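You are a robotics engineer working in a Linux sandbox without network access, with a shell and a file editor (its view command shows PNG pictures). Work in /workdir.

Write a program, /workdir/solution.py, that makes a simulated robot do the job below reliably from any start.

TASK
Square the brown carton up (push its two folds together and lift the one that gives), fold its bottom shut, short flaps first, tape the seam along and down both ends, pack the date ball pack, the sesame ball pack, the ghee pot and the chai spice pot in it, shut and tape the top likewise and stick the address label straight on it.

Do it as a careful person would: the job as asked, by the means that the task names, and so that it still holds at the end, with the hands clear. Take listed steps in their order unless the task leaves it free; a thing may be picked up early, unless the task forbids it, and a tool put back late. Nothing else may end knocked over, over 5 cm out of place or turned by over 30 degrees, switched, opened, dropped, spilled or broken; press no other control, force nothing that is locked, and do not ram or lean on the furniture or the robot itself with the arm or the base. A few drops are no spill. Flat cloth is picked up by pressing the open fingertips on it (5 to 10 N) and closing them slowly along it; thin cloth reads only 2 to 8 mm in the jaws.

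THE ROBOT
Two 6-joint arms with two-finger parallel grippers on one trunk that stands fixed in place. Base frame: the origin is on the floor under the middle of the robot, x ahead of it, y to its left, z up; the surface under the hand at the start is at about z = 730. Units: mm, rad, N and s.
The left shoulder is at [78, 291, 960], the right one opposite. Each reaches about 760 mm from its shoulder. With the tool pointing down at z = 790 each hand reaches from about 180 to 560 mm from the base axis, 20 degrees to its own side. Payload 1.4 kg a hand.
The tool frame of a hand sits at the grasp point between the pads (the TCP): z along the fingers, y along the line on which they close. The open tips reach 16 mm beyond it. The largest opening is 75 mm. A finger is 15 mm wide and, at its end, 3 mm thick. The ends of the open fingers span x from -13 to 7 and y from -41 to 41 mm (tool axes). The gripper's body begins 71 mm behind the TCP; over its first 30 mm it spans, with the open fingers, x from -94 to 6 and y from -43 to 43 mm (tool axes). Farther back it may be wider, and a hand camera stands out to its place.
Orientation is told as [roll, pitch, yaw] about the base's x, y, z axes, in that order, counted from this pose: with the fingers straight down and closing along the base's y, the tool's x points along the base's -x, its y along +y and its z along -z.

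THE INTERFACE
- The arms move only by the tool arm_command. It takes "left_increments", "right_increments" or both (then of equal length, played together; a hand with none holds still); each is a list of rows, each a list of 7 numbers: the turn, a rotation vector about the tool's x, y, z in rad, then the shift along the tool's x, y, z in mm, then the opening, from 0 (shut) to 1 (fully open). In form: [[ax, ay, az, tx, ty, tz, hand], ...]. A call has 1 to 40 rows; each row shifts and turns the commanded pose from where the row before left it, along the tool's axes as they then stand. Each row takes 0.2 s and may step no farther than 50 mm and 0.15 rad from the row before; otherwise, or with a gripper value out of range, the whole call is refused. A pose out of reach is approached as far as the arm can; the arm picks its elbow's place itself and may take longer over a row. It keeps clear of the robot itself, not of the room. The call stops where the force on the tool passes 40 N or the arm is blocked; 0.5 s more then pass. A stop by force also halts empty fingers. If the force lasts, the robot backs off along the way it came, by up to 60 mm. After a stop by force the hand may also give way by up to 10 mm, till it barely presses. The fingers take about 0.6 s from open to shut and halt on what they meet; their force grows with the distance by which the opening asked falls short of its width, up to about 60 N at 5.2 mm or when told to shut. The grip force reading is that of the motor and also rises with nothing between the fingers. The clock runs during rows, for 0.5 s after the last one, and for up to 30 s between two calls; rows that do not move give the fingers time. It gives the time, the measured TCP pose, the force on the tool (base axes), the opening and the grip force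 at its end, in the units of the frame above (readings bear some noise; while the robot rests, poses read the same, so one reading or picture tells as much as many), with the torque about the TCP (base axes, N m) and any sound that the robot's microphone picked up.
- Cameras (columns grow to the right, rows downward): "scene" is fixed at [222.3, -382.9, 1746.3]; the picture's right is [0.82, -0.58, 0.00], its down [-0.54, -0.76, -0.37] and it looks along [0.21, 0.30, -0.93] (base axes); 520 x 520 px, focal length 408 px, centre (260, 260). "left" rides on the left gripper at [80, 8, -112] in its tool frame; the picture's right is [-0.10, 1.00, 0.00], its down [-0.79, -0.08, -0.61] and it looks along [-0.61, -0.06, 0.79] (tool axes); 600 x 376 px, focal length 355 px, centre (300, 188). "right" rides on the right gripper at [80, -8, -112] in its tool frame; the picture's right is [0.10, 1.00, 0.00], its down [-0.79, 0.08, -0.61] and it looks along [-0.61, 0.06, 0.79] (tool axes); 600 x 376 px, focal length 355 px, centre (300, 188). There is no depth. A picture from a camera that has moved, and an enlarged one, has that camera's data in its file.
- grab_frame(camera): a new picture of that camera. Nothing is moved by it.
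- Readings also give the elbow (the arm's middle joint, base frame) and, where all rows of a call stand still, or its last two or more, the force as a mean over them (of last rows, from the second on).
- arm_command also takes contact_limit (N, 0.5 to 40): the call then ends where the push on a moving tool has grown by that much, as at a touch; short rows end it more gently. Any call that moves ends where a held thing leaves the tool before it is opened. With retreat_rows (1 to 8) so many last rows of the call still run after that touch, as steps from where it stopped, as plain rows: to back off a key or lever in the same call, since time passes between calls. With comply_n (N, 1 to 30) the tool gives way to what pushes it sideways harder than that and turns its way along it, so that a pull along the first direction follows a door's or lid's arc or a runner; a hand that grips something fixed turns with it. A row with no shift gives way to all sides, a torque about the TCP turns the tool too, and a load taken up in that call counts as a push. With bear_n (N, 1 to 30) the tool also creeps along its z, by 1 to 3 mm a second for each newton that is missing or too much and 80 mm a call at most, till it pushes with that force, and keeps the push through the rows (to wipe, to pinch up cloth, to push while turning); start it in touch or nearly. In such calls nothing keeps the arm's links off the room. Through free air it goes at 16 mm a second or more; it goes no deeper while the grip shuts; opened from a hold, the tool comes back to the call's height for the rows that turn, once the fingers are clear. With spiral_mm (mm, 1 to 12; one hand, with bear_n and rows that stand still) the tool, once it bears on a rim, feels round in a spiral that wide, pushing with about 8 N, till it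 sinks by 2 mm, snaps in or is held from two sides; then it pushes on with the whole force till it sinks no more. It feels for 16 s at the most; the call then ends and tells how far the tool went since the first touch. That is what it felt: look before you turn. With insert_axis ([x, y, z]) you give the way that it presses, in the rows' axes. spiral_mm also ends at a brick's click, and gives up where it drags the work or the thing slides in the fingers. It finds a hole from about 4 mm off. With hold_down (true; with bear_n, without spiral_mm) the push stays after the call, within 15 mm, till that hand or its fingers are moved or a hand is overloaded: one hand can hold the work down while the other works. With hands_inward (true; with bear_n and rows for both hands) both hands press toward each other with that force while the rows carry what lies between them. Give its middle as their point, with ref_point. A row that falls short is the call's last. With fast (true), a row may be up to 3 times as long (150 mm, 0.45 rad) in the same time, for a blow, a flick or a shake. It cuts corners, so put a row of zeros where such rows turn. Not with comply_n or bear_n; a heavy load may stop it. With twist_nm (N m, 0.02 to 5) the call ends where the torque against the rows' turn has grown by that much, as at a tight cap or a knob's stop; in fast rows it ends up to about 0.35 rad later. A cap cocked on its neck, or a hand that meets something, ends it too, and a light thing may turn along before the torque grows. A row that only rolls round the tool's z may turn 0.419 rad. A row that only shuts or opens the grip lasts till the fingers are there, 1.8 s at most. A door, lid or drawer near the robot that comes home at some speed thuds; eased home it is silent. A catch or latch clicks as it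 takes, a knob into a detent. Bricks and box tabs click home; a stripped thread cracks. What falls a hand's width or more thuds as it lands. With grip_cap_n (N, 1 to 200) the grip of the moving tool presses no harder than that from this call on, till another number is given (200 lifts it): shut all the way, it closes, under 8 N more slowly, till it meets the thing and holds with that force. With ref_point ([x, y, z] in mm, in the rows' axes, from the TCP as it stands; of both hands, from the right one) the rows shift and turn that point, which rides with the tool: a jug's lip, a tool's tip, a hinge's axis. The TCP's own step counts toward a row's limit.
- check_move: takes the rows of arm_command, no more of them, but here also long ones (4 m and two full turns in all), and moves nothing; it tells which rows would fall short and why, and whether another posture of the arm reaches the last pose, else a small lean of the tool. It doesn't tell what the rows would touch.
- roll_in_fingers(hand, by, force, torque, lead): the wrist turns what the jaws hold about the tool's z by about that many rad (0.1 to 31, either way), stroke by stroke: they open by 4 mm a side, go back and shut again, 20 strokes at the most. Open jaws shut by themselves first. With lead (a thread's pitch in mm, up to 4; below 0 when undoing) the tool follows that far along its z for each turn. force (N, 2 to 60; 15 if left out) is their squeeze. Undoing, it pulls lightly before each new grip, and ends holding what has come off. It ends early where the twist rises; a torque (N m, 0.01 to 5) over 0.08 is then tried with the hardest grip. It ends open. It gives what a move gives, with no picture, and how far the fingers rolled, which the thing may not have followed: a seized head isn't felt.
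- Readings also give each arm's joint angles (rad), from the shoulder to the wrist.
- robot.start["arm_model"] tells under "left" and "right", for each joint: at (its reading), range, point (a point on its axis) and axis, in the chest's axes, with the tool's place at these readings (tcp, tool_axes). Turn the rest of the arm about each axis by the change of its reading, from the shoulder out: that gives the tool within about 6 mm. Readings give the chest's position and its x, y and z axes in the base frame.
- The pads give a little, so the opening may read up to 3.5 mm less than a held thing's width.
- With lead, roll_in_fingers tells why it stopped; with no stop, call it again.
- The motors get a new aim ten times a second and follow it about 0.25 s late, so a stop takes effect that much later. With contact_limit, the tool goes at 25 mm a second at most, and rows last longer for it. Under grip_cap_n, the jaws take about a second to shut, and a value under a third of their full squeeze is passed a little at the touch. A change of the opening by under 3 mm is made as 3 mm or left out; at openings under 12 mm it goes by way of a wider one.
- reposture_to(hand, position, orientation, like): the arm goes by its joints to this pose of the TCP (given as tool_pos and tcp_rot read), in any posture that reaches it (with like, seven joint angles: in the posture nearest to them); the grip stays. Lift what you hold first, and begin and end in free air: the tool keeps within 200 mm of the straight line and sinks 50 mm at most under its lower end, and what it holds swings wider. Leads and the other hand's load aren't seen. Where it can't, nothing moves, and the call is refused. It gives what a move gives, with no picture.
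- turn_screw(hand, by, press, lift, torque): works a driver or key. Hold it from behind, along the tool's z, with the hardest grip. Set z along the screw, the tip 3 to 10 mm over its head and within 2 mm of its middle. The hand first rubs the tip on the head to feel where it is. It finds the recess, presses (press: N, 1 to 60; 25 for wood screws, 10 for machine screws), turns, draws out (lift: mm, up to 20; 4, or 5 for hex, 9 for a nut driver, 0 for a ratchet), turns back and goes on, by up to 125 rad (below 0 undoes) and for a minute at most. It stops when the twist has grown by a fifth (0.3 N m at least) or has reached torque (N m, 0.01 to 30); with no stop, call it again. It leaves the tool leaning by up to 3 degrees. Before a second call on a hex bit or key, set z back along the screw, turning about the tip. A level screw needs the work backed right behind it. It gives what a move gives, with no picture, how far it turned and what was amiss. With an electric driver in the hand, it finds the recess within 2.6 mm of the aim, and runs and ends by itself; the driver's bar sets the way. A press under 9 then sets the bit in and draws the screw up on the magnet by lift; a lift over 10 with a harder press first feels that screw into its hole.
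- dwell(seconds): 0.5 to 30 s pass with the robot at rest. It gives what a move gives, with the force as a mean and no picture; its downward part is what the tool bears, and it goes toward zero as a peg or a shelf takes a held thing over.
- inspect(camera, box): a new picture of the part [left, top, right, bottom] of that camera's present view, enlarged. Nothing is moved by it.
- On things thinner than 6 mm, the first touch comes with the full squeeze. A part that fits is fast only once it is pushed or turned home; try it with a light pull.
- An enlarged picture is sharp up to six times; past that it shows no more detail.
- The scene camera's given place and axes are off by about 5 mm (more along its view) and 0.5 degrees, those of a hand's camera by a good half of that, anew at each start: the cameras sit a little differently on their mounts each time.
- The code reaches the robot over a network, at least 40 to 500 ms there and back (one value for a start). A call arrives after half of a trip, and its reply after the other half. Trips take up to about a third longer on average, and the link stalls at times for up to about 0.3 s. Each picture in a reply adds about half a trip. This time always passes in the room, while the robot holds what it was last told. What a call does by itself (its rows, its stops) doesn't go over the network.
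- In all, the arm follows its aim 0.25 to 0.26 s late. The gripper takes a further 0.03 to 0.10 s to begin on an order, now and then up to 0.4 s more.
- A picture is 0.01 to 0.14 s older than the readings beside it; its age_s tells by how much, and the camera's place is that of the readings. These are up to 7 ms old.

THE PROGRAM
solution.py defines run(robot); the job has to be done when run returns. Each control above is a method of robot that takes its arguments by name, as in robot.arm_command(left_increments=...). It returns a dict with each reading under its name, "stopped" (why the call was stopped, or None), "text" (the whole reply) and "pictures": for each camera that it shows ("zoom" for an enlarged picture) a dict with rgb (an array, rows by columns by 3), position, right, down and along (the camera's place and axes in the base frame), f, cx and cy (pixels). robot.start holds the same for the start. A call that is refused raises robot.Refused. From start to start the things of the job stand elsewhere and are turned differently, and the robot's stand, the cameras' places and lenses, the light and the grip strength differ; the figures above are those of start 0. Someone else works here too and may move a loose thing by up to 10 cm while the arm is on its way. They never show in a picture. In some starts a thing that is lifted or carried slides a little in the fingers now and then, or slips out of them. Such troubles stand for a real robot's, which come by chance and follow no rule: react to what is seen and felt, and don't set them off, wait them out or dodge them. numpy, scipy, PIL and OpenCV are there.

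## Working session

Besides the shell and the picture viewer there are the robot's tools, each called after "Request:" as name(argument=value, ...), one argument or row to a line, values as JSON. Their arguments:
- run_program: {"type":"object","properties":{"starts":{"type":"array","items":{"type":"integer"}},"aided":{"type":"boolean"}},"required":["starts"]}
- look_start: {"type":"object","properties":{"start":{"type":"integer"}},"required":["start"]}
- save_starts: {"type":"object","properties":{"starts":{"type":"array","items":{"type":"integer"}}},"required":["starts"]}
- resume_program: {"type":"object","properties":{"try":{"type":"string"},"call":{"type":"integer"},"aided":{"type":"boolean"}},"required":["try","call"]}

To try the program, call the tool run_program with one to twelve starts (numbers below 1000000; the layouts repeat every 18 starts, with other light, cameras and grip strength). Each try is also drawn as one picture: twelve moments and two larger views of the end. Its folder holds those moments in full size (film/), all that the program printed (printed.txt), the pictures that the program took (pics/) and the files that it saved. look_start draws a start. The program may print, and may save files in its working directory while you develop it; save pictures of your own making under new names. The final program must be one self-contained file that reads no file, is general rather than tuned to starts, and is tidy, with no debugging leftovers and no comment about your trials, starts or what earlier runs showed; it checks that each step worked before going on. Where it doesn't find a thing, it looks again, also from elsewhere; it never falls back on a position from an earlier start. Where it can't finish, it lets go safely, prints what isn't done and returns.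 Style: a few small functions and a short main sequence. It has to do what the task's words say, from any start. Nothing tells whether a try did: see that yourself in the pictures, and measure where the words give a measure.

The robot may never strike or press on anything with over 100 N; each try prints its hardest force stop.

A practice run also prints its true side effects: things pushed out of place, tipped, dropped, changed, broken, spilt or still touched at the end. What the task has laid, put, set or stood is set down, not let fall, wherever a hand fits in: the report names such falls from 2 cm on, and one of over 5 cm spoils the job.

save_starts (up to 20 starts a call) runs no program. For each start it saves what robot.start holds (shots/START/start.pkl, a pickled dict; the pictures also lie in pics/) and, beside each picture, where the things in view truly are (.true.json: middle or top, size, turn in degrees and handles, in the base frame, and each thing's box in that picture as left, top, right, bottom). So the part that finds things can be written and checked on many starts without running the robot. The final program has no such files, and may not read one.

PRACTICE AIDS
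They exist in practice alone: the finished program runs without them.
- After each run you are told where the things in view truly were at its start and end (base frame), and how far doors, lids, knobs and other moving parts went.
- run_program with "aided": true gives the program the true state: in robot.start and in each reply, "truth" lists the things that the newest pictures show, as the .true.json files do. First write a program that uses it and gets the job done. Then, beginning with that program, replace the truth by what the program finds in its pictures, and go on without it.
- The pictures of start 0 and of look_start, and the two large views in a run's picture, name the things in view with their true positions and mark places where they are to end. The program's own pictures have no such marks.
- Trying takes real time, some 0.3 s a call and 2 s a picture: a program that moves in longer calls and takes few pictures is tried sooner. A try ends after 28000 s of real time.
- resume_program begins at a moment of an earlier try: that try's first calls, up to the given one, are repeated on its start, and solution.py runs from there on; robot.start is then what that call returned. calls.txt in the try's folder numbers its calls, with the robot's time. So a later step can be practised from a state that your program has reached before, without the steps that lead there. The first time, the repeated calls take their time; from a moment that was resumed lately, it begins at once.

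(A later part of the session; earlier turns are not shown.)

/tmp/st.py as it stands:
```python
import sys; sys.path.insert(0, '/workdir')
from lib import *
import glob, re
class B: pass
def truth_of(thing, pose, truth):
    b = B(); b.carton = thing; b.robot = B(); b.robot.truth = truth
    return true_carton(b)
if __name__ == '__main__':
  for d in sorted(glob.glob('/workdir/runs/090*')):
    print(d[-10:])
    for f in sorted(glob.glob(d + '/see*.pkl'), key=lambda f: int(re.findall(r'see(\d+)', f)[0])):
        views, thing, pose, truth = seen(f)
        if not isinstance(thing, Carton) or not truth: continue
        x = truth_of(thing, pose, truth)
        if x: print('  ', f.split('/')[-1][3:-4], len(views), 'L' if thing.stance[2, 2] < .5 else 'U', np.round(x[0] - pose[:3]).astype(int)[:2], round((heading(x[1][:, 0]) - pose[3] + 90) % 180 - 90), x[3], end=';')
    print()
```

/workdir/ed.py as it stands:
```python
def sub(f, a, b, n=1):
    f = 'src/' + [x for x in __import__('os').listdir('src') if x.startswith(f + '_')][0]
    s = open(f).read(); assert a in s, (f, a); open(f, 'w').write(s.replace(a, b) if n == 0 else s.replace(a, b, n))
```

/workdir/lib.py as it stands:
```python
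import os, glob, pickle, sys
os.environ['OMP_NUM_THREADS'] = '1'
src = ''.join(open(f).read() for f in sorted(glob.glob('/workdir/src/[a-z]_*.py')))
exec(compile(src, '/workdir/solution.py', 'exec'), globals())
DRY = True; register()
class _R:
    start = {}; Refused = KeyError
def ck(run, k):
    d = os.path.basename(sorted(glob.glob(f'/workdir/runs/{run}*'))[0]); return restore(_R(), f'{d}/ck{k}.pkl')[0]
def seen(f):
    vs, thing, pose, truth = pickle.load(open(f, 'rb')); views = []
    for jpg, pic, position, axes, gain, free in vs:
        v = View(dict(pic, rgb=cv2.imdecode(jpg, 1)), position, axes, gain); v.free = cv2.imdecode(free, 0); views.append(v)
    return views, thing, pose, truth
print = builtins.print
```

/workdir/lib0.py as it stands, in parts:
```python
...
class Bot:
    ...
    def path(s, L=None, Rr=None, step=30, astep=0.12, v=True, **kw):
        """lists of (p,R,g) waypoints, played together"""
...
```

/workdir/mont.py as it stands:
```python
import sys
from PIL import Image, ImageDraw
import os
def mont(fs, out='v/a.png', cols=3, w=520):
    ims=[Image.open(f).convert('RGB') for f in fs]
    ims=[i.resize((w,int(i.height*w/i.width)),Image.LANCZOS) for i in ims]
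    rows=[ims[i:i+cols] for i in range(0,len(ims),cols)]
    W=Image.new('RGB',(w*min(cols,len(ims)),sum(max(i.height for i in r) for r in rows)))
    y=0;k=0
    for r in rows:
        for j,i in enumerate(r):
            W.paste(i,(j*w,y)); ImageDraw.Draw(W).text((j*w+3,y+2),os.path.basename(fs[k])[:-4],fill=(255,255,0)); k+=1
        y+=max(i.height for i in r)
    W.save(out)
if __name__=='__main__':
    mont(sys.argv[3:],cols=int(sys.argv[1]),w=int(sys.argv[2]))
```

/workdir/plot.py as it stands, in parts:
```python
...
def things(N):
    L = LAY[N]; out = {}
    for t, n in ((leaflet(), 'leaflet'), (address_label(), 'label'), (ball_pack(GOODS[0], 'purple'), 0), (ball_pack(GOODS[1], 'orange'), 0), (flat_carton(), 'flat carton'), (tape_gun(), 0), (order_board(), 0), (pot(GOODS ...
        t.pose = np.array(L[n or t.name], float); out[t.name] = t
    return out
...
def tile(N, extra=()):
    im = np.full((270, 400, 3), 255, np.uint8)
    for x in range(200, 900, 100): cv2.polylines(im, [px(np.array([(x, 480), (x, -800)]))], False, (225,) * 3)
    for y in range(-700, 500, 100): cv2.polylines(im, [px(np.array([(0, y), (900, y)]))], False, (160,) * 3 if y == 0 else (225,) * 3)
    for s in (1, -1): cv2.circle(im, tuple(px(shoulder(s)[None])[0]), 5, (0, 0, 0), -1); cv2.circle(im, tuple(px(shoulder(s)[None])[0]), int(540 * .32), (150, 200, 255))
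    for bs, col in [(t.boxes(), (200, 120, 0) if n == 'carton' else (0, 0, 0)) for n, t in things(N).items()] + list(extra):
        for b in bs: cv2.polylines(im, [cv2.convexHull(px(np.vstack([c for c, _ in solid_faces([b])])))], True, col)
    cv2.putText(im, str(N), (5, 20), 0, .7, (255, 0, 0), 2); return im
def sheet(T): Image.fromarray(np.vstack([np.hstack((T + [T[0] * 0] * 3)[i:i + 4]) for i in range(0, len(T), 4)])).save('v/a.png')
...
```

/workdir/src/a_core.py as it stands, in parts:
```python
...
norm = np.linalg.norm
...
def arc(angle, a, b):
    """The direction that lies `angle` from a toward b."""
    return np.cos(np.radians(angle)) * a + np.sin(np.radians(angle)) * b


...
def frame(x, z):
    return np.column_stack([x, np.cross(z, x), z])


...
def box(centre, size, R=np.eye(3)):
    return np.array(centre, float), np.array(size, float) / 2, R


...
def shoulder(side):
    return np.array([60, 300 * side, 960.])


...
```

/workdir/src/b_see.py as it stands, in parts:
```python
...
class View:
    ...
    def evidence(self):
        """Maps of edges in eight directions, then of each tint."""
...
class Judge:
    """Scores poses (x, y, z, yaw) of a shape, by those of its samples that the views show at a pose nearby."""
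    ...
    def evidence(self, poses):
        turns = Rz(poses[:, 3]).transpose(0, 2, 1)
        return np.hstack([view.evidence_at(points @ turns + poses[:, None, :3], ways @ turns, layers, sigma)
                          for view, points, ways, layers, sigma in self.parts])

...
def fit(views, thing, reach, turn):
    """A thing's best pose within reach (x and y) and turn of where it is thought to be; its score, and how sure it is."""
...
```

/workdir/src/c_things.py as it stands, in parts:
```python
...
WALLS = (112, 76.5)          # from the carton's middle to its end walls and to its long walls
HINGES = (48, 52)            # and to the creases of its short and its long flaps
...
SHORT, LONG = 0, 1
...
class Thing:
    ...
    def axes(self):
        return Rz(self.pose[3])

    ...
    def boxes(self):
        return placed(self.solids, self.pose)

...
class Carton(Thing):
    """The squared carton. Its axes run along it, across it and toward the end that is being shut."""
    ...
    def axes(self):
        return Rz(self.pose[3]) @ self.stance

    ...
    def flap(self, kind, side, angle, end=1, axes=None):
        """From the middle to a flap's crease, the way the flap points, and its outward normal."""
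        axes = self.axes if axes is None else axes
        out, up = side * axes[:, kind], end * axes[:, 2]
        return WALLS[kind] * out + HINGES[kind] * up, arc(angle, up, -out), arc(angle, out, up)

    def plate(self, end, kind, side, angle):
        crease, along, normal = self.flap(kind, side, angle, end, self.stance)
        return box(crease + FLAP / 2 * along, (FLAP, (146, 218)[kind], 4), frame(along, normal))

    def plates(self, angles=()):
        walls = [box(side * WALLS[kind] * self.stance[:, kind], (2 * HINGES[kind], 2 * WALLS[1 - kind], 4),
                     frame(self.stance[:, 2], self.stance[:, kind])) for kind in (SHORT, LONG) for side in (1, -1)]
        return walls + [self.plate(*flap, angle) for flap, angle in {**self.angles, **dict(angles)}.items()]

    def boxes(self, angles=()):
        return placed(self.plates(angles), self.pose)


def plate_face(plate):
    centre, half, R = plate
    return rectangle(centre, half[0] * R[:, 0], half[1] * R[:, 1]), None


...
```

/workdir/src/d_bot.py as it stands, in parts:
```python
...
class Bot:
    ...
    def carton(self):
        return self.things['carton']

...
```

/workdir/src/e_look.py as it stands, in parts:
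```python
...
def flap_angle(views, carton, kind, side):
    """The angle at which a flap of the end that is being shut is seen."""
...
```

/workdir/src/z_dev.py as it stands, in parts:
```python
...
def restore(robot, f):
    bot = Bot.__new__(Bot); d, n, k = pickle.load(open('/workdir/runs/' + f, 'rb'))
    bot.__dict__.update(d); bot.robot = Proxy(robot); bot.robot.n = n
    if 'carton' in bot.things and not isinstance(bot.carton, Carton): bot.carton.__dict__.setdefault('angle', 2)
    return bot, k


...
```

Request:
resume_program(
  try="090_start14",
  call=166,
  aided=true,
)

```text
start 14: the program ran to its end; ended at 423 s after 22 calls; force stops 0; side effects: none; picture: runs/092_start14/film.png
truly, at the start (base frame, mm): brown carton middle [504.0, -93.0, 732.0], turned -77.0 degrees; date ball pack middle [522.0, 321.0, 761.0], turned -16.0 degrees; brown carton inside top [461.0, -103.0, 808.0], turned -77.0 degrees; sesame ball pack middle [499.0, 239.0, 761.0], turned -16.0 degrees; ghee pot middle [429.0, 161.0, 763.0], turned -16.0 degrees; chai spice pot middle [516.0, 136.0, 761.0], turned -16.0 degrees; address label middle [694.0, 30.0, 805.0], turned -79.0 degrees; order board middle [495.0, 225.0, 736.0], turned -16.0 degrees; brown carton left bottom flap middle [414.0, -78.0, 738.0], turned to 0.0 degrees (shut 90.0, open 0.0); brown carton front bottom flap middle [418.0, -113.0, 732.0], turned to 0.0 degrees (shut 90.0, open 0.0); brown carton left wall middle [496.0, -59.0, 738.0], turned to 2.0 degrees (shut 90.0, open 0.0); brown carton back bottom flap middle [452.0, -259.0, 741.0], turned to 0.0 degrees (shut 90.0, open 0.0); brown carton left top flap middle [579.0, -39.0, 738.0], turned to 0.0 degrees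 (shut 90.0, open 0.0); brown carton back wall middle [539.0, -239.0, 741.0], turned to 178.0 degrees (shut 90.0, open 0.0); brown carton front top flap middle [591.0, -73.0, 732.0], turned to 0.0 degrees (shut 90.0, open 0.0); label feeder middle [720.0, 35.0, 767.0], turned -79.0 degrees
truly, at the end (base frame, mm): brown carton middle [428.0, -80.0, 732.0], turned -80.0 degrees; date ball pack middle [522.0, 321.0, 761.0], turned -16.0 degrees; sesame ball pack middle [499.0, 239.0, 761.0], turned -16.0 degrees; ghee pot middle [429.0, 161.0, 763.0], turned -16.0 degrees; chai spice pot middle [516.0, 136.0, 761.0], turned -16.0 degrees; address label middle [694.0, 30.0, 805.0], turned -79.0 degrees; order board middle [495.0, 225.0, 736.0], turned -16.0 degrees; brown carton left bottom flap middle [329.0, -12.0, 804.0], turned to 0.0 degrees (shut 90.0, open 0.0); brown carton left wall middle [412.0, 3.0, 804.0], turned to 68.9 degrees (shut 90.0, open 0.0)
truly, parts that move: brown carton left bottom flap turns from 90 (shut) to 0 (open) degrees: 0 at the start, 0 to 0 on the way, 0 at the end; brown carton front bottom flap turns from 90 (shut) to 0 (open) degrees: 0 at the start, 0 to 0.1 on the way, 0.1 at the end; brown carton left wall turns from 90 (shut) to 0 (open) degrees: 2 at the start, 2 to 135 on the way, 68.9 at the end; brown carton back bottom flap turns from 90 (shut) to 0 (open) degrees: 0 at the start, 0 to 0 on the way, 0 at the end; brown carton left top flap turns from 90 (shut) to 0 (open) degrees: 0 at the start, 0 to 0 on the way, 0 at the end; brown carton back wall turns from 90 (shut) to 0 (open) degrees: 178 at the start, 45 to 178 on the way, 111.1 at the end; brown carton front top flap turns from 90 (shut) to 0 (open) degrees: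 0 at the start, 0 to 0 on the way, 0 at the end; brown carton back top flap turns from 90 (shut) to 0 (open) degrees: 0 at the start, 0 to 0 on the way, 0 at the end
END 6 @ 188
```

```bash
cd /workdir && d=$(ls -d runs/* | tail -1); cut -c1-200 $d/log.txt; python3 mont.py 4 390 $(ls $d/m*.png | tail -4)
```

```text
  see 173 carton sure 2.0 [ 516 -113  809  100] moved [ 0 -2  0  1]
  T 173  c[ 517 -119  808] d[-6 -1 -1] r[1 0 0] w86.5 up[0 -0 ? 0] dn[0 -0 ? ?]
   176 l [500   1 807] tilt 35 az -80 yaw 23 F[ 1.2 -5.6 -1.6] r [ 539 -226  809] tilt 56 az 54 yaw -6 F[-0.7  3.9  0.4]
  T 177 m176 c[ 517 -122  807] d[-9  0 -2] r[2 0 0] w80.1 up[0 -0 ? 0] dn[0 -0 ? 0]
   178 l [443  -1 815] tilt 35 az -75 yaw 27 F[ 1.7 -5.9 -3.3] r [ 498 -221  808] tilt 56 az 58 yaw -1 F[-1.9  4.1  1.3]
  T 179 m178 c[ 477 -120  805] d[ 1 39 -4] r[3 1 0] w70.8 up[0 -0 ? 0] dn[0 -0 ? 0]
   180 l [387   2 817] tilt 35 az -70 yaw 32 F[ 2.1 -7.3 -4. ] r [ 453 -214  808] tilt 56 az 63 yaw 4 F[-2.1  4.9  0.6]
  T 181 m180 c[ 433 -111  805] d[17 81 -4] r[ 5  1 -1] w66.4 up[0 -0 0 0] dn[0 -0 ? 0]
   182 l [376   8 807] tilt 35 az -70 yaw 32 F[ 0.2 -0.8 -1.4] r [ 454 -215  810] tilt 56 az 63 yaw 4 F[ 0.  -0.3  0.6]
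  T 183 m182 c[ 433 -109  803] d[19 81 -6] r[ 6  1 -1] w68.8 up[0 -0 0 0] dn[0 -0 ? 0]
  see 187 carton sure 2.3 [ 434 -126  809  100] moved [ 24 -26   0  -9]
#5 lay ready @166 t422 cpu 8 m 0.20 s 9 g 27 
END 6 @ 188
```

View /workdir/v/a.png

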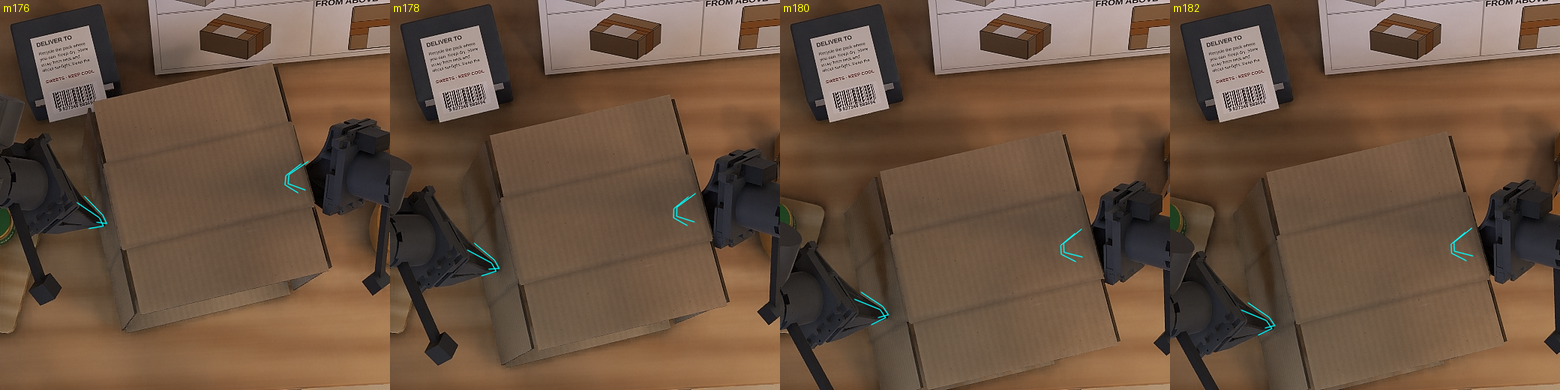

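```bash
cd /workdir
cat plot.py | sed -n 1,20p; cat > /tmp/pl.py <<'E'
import sys; sys.path.insert(0, '/workdir')
from plot import *
T = []
for N in range(18):
    try:
        bot = restore(_R() if '_R' in globals() else None, f'../../tmp/dry/{N}/ck5.pkl')[0]
    except Exception as e:
        print(N, e); continue
    c = Carton([*bot.station[:2], 782, bot.station[2]], np.eye(3))
    T.append(tile(N, [c.boxes()[:4]])); print(N, bot.station, round(norm(bot.station[:2] - shoulder(1)[:2])))
sheet(T)
E
ls /tmp/dry; ls /tmp/dry/1
```

```text
from lib import *
LAY = pickle.load(open('v/lay.pkl', 'rb'))
def things(N):
    L = LAY[N]; out = {}
    for t, n in ((leaflet(), 'leaflet'), (address_label(), 'label'), (ball_pack(GOODS[0], 'purple'), 0), (ball_pack(GOODS[1], 'orange'), 0), (flat_carton(), 'flat carton'), (tape_gun(), 0), (order_board(), 0), (pot(GOODS[2], 'cream', 42, .07), 0), (pot(GOODS[3], 'green', 38, .04), 0)):
        t.pose = np.array(L[n or t.name], float); out[t.name] = t
    return out
def px(P): return np.int32(np.column_stack([(480 - P[:, 1]) * .32, (860 - P[:, 0]) * .32]))
def tile(N, extra=()):
    im = np.full((270, 400, 3), 255, np.uint8)
    for x in range(200, 900, 100): cv2.polylines(im, [px(np.array([(x, 480), (x, -800)]))], False, (225,) * 3)
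    for y in range(-700, 500, 100): cv2.polylines(im, [px(np.array([(0, y), (900, y)]))], False, (160,) * 3 if y == 0 else (225,) * 3)
    for s in (1, -1): cv2.circle(im, tuple(px(shoulder(s)[None])[0]), 5, (0, 0, 0), -1); cv2.circle(im, tuple(px(shoulder(s)[None])[0]), int(540 * .32), (150, 200, 255))
    for bs, col in [(t.boxes(), (200, 120, 0) if n == 'carton' else (0, 0, 0)) for n, t in things(N).items()] + list(extra):
        for b in bs: cv2.polylines(im, [cv2.convexHull(px(np.vstack([c for c, _ in solid_faces([b])])))], True, col)
    cv2.putText(im, str(N), (5, 20), 0, .7, (255, 0, 0), 2); return im
def sheet(T): Image.fromarray(np.vstack([np.hstack((T + [T[0] * 0] * 3)[i:i + 4]) for i in range(0, len(T), 4)])).save('v/a.png')
if __name__ == '__main__': sheet([tile(N) for N in range(18)])
0
1
10
11
12
13
14
15
16
17
2
3
4
5
6
7
8
9
ck108.pkl
ck116.pkl
ck117.pkl
ck121.pkl
ck133.pkl
ck138.pkl
ck163.pkl
ck166.pkl
ck170.pkl
ck171.pkl
ck174.pkl
ck207.pkl
ck218.pkl
ck228.pkl
ck234.pkl
ck239.pkl
ck247.pkl
ck253.pkl
ck287.pkl
ck293.pkl
ck298.pkl
ck324.pkl
ck362.pkl
ck381.pkl
ck394.pkl
ck466.pkl
ck485.pkl
ck518.pkl
ck536.pkl
ck556.pkl
ck634.pkl
ck639.pkl
ck647.pkl
ck652.pkl
ck653.pkl
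ck660.pkl
ck666.pkl
ck672.pkl
ck675.pkl
ck681.pkl
ck683.pkl
ck691.pkl
ck695.pkl
ck700.pkl
ck703.pkl
ck707.pkl
ck777.pkl
ck778.pkl
ck780.pkl
ck783.pkl
ck789.pkl
ck799.pkl
data.pkl
st105.pkl
st106.pkl
st107.pkl
st108.pkl
st109.pkl
st110.pkl
st112.pkl
st114.pkl
st116.pkl
st118.pkl
st120.pkl
st122.pkl
st124.pkl
st125.pkl
st126.pkl
x
ck0.pkl
ck1.pkl
ck10.pkl
ck11.pkl
ck12.pkl
ck13.pkl
ck14.pkl
ck15.pkl
ck16.pkl
ck17.pkl
ck18.pkl
ck19.pkl
ck2.pkl
ck20.pkl
ck21.pkl
ck22.pkl
ck23.pkl
ck24.pkl
ck25.pkl
ck26.pkl
ck27.pkl
ck28.pkl
ck29.pkl
ck3.pkl
ck30.pkl
ck31.pkl
ck32.pkl
ck33.pkl
ck34.pkl
ck4.pkl
ck5.pkl
ck6.pkl
ck7.pkl
ck8.pkl
ck9.pkl
```

```bash
cd /workdir && rm -f /tmp/dry/*.pkl; cat > /tmp/pl.py <<'E'
import sys; sys.path.insert(0, '/workdir')
from plot import *
class R: start = {}; Refused = KeyError
T = []
for N in range(18):
    bot = restore(R(), f'../../tmp/dry/{N}/ck5.pkl')[0]
    c = Carton([*bot.station[:2], 782, bot.station[2]], np.eye(3))
    T.append(tile(N, [(c.boxes()[:4], (0, 160, 0)), (bot.things['tape gun'].boxes(), (255, 0, 0))])); print(N, bot.station, round(norm(bot.station[:2] - shoulder(1)[:2])), end='; ')
sheet(T)
E
python3 /tmp/pl.py
```

```text
0 [ 450. -100.  136.] 559; 1 [ 410. -240.  120.] 644; 2 [ 450. -130.  134.] 581; 3 [ 440. -200.  128.] 628; 4 [ 450. -100.  136.] 559; 5 [ 450. -100.  136.] 559; 6 [ 430. -190.  126.] 614; 7 [ 450. -100.  136.] 559; 8 [ 450. -100.  136.] 559; 9 [ 450. -100.  136.] 559; 10 [ 450. -100.  136.] 559; 11 [ 440. -130.  132.] 574; 12 [ 450. -100.  136.] 559; 13 [ 450. -100.  136.] 559; 14 [ 450. -100.  136.] 559; 15 [ 450. -100.  136.] 559; 16 [ 480. -230.  128.] 676; 17 [ 440. -200.  128.] 628; 
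```

View /workdir/v/a.png

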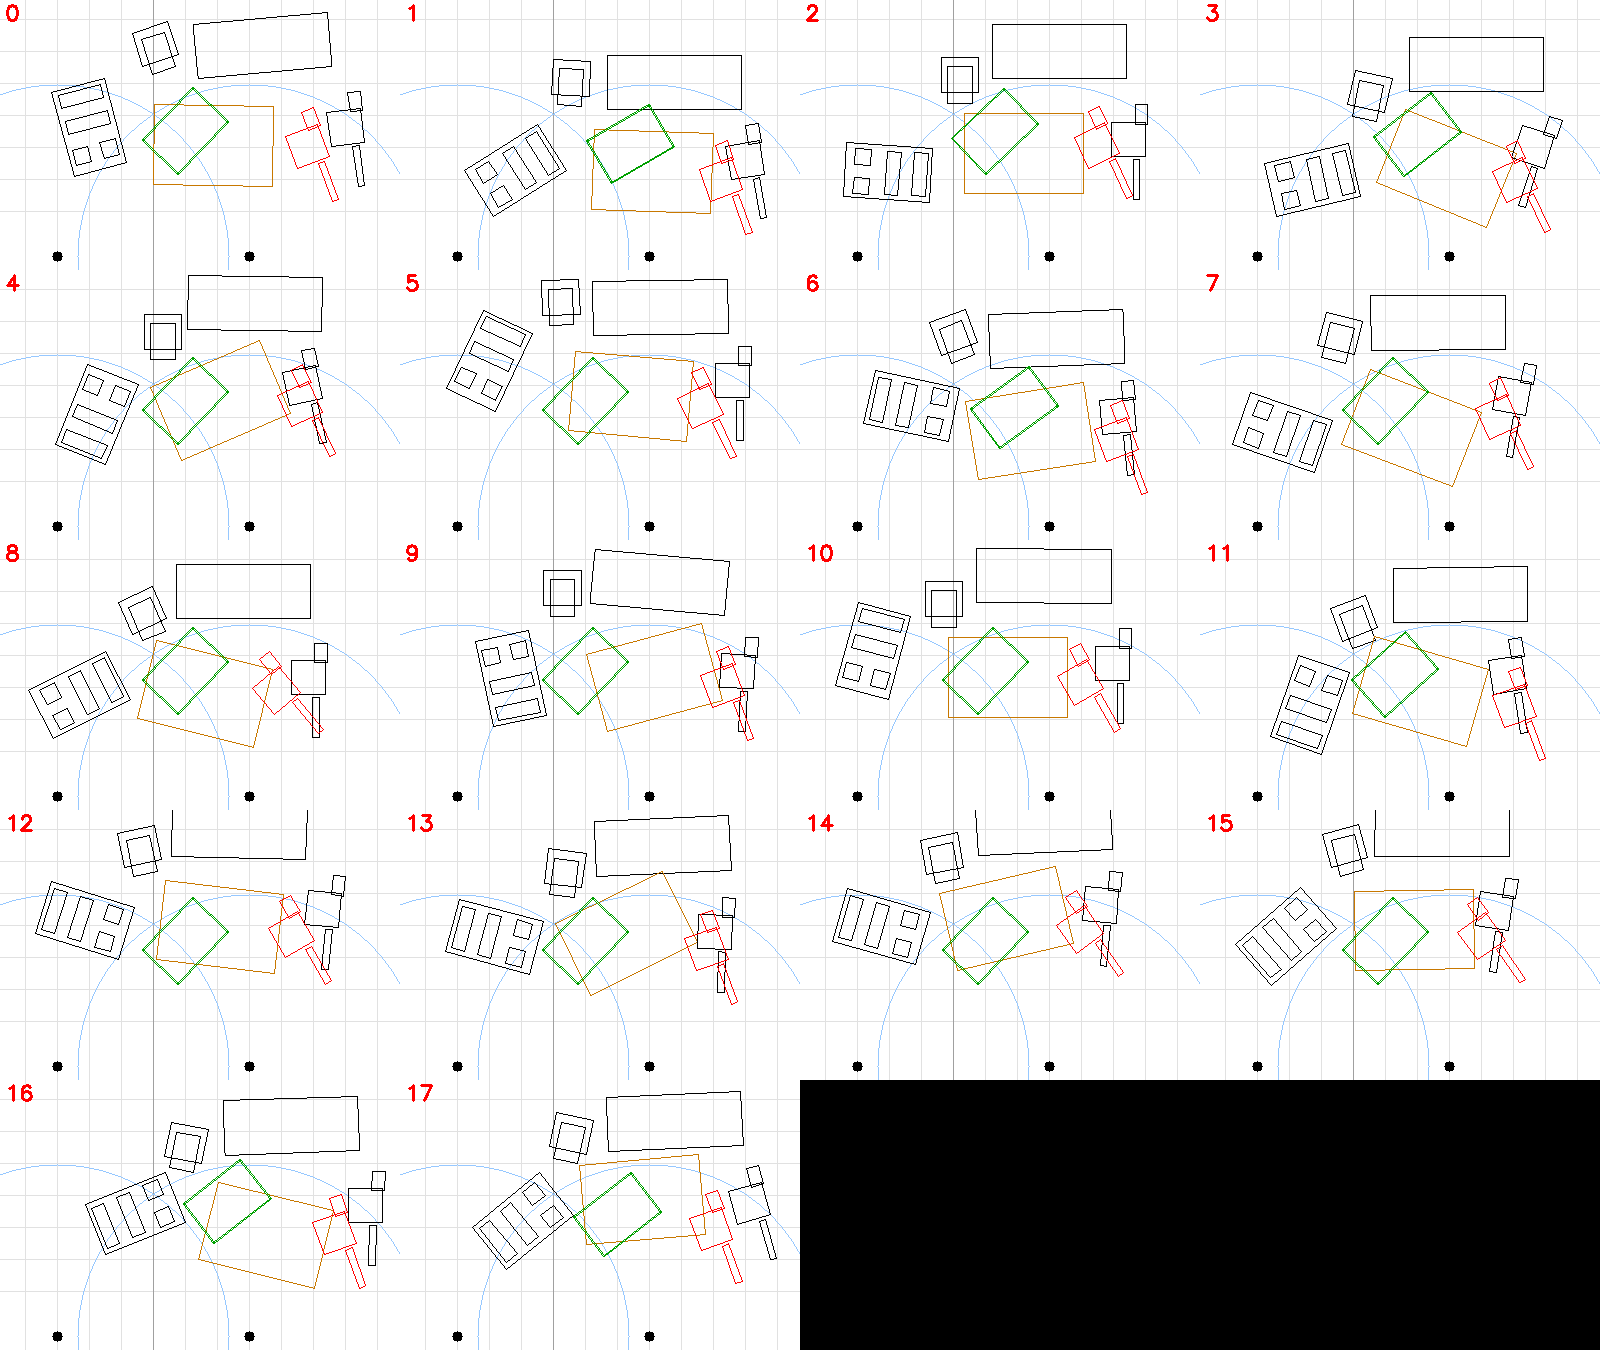

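```bash
cd /workdir && python3 - <<'E'
from ed import sub
sub('c', '''    """The squared carton. Its axes run along it, across it and toward the end that is being shut."""

    def __init__(self, pose, stance):
        self.name, self.turn, self.pose, self.stance = 'carton', 30, np.array(pose, float), stance
''', '''    """The squared carton. Its axes run along it, across it and toward the end that is being shut; its walls meet at `angle`."""

    angle = 87.5

    def __init__(self, pose, stance):
        self.name, self.turn, self.pose, self.stance = 'carton', 30, np.array(pose, float), stance
''')
sub('c', '''        axes = self.axes if axes is None else axes
        out, up = side * axes[:, kind], end * axes[:, 2]
        return WALLS[kind] * out + HINGES[kind] * up, arc(angle, up, -out), arc(angle, out, up)
''', '''        x, y, z = (self.axes if axes is None else axes).T
        middle, out = side * np.array([(x, arc(self.angle - 90, x, y)), (arc(self.angle, x, y), y)][kind])
        return WALLS[kind] * middle + HINGES[kind] * end * z, arc(angle, end * z, -out), arc(angle, out, end * z)
''')
sub('c', '''        walls = [box(side * WALLS[kind] * self.stance[:, kind], (2 * HINGES[kind], 2 * WALLS[1 - kind], 4),
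                     frame(self.stance[:, 2], self.stance[:, kind])) for kind in (SHORT, LONG) for side in (1, -1)]
        return walls + [self.plate(*flap, angle) for flap, angle in {**self.angles, **dict(angles)}.items()]
''', '''        walls = []
        for kind, side in itertools.product((SHORT, LONG), (1, -1)):
            crease, up, out = self.flap(kind, side, 0, 1, self.stance)
            walls.append(box(crease - HINGES[kind] * up, (2 * HINGES[kind], 2 * WALLS[1 - kind], 4), frame(up, out)))
        return walls + [self.plate(*flap, angle) for flap, angle in {**self.angles, **dict(angles)}.items()]
''')
E
cat > /tmp/fa.py <<'E'
import sys; sys.path.insert(0, '/workdir'); sys.path.insert(0, '/tmp')
from st import *
for d in sorted(glob.glob('/workdir/runs/090*')) + sorted(glob.glob('/workdir/runs/076*')):
    fs = sorted(glob.glob(d + '/see*.pkl'), key=lambda f: int(re.findall(r'see(\d+)', f)[0])); last = None
    for f in fs:
        views, thing, pose, truth = seen(f)
        if not isinstance(thing, Carton) or len(views) > 1: continue
        if thing.angles[-1, 0, 1] > 45: thing.angle = 92.5
        thing.pose = pose; p, score, sure = fit(views, thing, 15, 5); thing.pose = p
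        print(d[-7:], f.split('/')[-1][3:-4], f'{sure:.1f}', np.round(p - pose).astype(int), [round(thing.angles[1, k, s]) for k in (0, 1) for s in (1, -1)], [int(flap_angle(views, thing, k, s)) for k in (0, 1) for s in (1, -1)])
E
python3 /tmp/fa.py
```

```text
_start0 166 2.0 [-1  3  0  0] [0, 0, 0, 0] [-2, 6, -2, 6]
_start0 264 1.4 [ 2 -5  0  0] [36, 36, 0, 0] [44, 0, 0, -4]
_start0 338 1.9 [2 2 0 0] [56, 92, 0, 0] [64, 94, -2, -2]
_start0 411 1.8 [ 3 -2  0 -1] [88, 92, 46, 46] [20, 6, 48, 94]
start12 171 1.8 [-1  3  0  0] [0, 0, 0, 0] [2, 0, 94, 0]
start13 191 1.8 [-1  4  0  0] [0, 0, 0, 0] [0, -2, 2, 0]
start13 213 1.5 [-4  6  0 -2] [0, 0, 0, 0] [90, 6, 6, 2]
start13 225 1.4 [-1  3  0  0] [0, 0, 0, 0] [0, 2, 18, -2]
start13 239 1.4 [-2  2  0  0] [0, 0, 0, 0] [90, 0, 20, -2]
start14 185 2.4 [0 3 0 0] [0, 0, 0, 0] [86, 2, 4, 8]
start14 242 1.4 [-6 16  0  0] [36, 0, 0, 0] [-6, 2, 98, -4]
start14 259 1.7 [0 0 0 0] [36, 0, 0, 0] [-4, 90, 20, -2]
start14 269 1.7 [-2  6  0 -1] [36, 0, 0, 0] [86, 4, 98, 20]
start15 188 2.1 [-1  3  0  0] [0, 0, 0, 0] [-4, 0, 94, 4]
start15 286 1.9 [-2  2  0  0] [36, 36, 0, 0] [40, 34, -2, -2]
start15 341 2.2 [-1  0  0  2] [56, 92, 0, 0] [60, 104, -4, -2]
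start15 405 2.2 [-3  2  0  0] [88, 92, 46, 46] [50, 18, 56, 46]
start15 432 1.9 [-6  0  0 -2] [88, 92, 46, 46] [34, 38, 58, 46]
start15 539 1.8 [-2  2  0  0] [90, 90, 90, 90] [36, 56, 44, 48]
start15 567 2.9 [ 2  2  0 -2] [0, 0, 0, 0] [112, 0, 60, 2]
_start4 189 1.9 [-1  2  0  0] [0, 0, 0, 0] [0, 0, 28, 2]
_start4 299 1.9 [3 3 0 2] [36, 36, 0, 0] [44, 68, 12, -2]
_start4 369 2.1 [4 4 0 3] [56, 92, 0, 0] [74, 94, -4, -2]
_start4 442 2.2 [2 1 0 1] [88, 92, 46, 46] [50, 30, 52, 52]
_start4 545 2.1 [0 1 0 1] [90, 90, 90, 90] [20, 30, 46, 48]
_start4 573 2.6 [-2 -2  0 -2] [0, 0, 0, 0] [0, 0, 2, 0]
_start4 786 2.1 [-1  0  0 -1] [56, 92, 0, 0] [68, 104, 2, 0]
_start6 188 2.2 [0 4 0 0] [0, 0, 0, 0] [-2, 4, -4, 0]
_start6 290 2.5 [-1  2  0  0] [36, 36, 0, 0] [38, 34, -2, -2]
_start6 343 2.4 [-1  1  0  0] [56, 92, 0, 0] [62, 94, -2, -2]
_start6 419 2.3 [-2  0  0  1] [88, 92, 46, 46] [88, 94, 48, 72]
_start6 438 2.4 [-2 -1  0  2] [88, 92, 46, 46] [88, 14, 46, 72]
```

```bash
cd /workdir && cat > /tmp/fa.py <<'E'
import sys; sys.path.insert(0, '/workdir'); sys.path.insert(0, '/tmp')
from st import *
def score(views, carton, kind, side, a):
    best = -99
    for angle in (a - 5, a - 2, a + 1, a + 4):
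        j = Judge(views, [plate_face(carton.plate(1, kind, side, angle))], carton.plates({(1, kind, side): angle}), carton.pose, 3)
        best = max(best, (j.evidence(carton.pose[None]) - .06).sum())
    return best
for d in sorted(glob.glob('/workdir/runs/090*')):
    if d[-2:] in ('13', '14'): continue
    fs = sorted(glob.glob(d + '/see*.pkl'), key=lambda f: int(re.findall(r'see(\d+)', f)[0])); last = None
    for f in fs:
        views, thing, pose, truth = seen(f)
        if not isinstance(thing, Carton) or len(views) > 1: continue
        if thing.angles[-1, 0, 1] > 45: thing.angle = 92.5
        if thing.angles[1, 0, -1] == 36: thing.angle = 85
        thing.pose = pose; p, _, sure = fit(views, thing, 15, 5); thing.pose = p
        o = f"{d[-2:]} {f.split('/')[-1][3:-4]} "
        for k, cand in ((0, (0, 36, 60, 76, 94)), (1, (0, 51, 90))):
            if k == 0 and thing.angles[1, 1, 1] > 0: continue
            for s in (1, -1): o += f" | {round(thing.angles[1, k, s]):2d}: " + ' '.join(f'{score(views, thing, k, s, a):4.1f}' for a in cand)
        print(o)
E
python3 /tmp/fa.py
```

```text
t0 166  |  0:  2.8  0.1 -0.0  0.1  0.0 |  0:  3.2  0.4  0.3  0.7  0.9 |  0:  4.0  0.0  0.1 |  0:  9.9  0.0 -0.8
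t0 264  | 36:  1.1  4.7  1.0  2.1  1.4 | 36:  2.1  2.9 -0.4 -0.2 -0.1 |  0:  6.7  4.7  5.8 |  0:  5.4  4.8  2.4
t0 338  | 56:  1.9  1.9  9.8  2.0  2.6 | 92:  2.8 -0.5  0.8  3.4  6.3 |  0: 10.5  3.2  2.8 |  0: 14.4  7.6  5.9
t0 411  | 46:  1.0 12.9 11.9 | 46:  3.2  9.7 13.7
12 171  |  0:  5.0  1.0  0.9  1.5  1.5 |  0:  2.7 -0.1 -0.3 -0.3  1.0 |  0:  0.6 -0.1  1.3 |  0:  7.6 -0.8  1.0
15 188  |  0:  0.1 -1.2 -1.3 -1.1 -1.0 |  0:  1.9 -0.2 -0.7 -0.0  0.9 |  0:  2.9 -0.1  2.9 |  0:  9.3  2.0  3.2
15 286  | 36:  2.1  6.2  3.0  2.6  2.4 | 36: -0.6  5.7  1.9  1.3  1.1 |  0:  4.2  2.1  2.0 |  0:  8.4  0.7  2.5
15 341  | 56:  3.1  5.9 12.4  4.7  6.4 | 92:  1.9  5.7  7.2  8.4  8.8 |  0:  5.6 -0.5  2.3 |  0: 14.4  3.6  5.5
15 405  | 46:  4.5 17.6  8.2 | 46:  0.1 10.6  2.6
15 432  | 46:  2.3  6.0  5.1 | 46: -0.4  2.8 -1.0
15 539  | 90:  3.5 15.0  8.5 | 90: -0.6 12.6  2.3
15 567  |  0:  3.9 -2.1  1.1 -0.2  1.5 |  0:  7.3  5.2  2.5  2.5  2.1 |  0:  5.4  3.1  3.3 |  0:  8.1  1.7  2.0
t4 189  |  0:  3.7 -0.5 -0.4 -0.4  0.2 |  0:  4.4 -0.4 -0.8 -0.1  0.4 |  0:  3.1 -0.0  0.4 |  0:  8.2 -0.3  1.1
t4 299  | 36:  3.0  5.2  3.9  4.0  6.4 | 36:  1.2  3.5  3.1  3.0  3.7 |  0:  5.5  0.3  2.4 |  0:  3.9  3.0  4.3
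t4 369  | 56:  2.8  2.5  3.6  4.1  3.2 | 92: -0.3  2.0  4.0  4.9 11.1 |  0:  6.1  2.8  3.2 |  0:  6.7  4.0  4.2
t4 442  | 46:  5.2 16.1  6.4 | 46:  4.3 13.6  4.5
t4 545  | 90:  1.8  9.9  3.6 | 90:  6.8 16.0  9.3
t4 573  |  0:  6.8  1.8  1.5  1.6  1.7 |  0:  8.0  3.3  5.4  3.9  3.4 |  0:  4.1  0.1  2.9 |  0:  4.6  0.5  1.9
t4 786  | 56:  2.8  3.9  6.9  7.0  1.8 | 92:  5.3  4.2  6.8  6.8  9.5 |  0:  5.3  2.8  5.3 |  0:  7.9  2.2  4.4
t6 188  |  0:  1.8 -1.1 -0.1  0.1  0.5 |  0:  3.7  0.3 -1.0 -0.7  0.0 |  0:  5.4  2.9 -0.3 |  0:  9.6  0.4  0.7
t6 290  | 36: -0.2  0.7 -2.3 -0.7 -0.0 | 36:  0.9  3.6  1.1  0.9  1.5 |  0:  9.4  0.0  2.4 |  0:  6.8  1.5  3.8
t6 343  | 56:  2.3  0.4  5.6  0.7  2.4 | 92:  2.0  0.2  0.3  1.6  4.2 |  0: 15.4  2.1  4.0 |  0: 14.5  5.6  5.9
t6 419  | 46:  2.7 12.0  2.6 | 46:  2.8  3.2  4.0
t6 438  | 46:  0.8  7.7  0.5 | 46:  1.7  3.9  2.4
```

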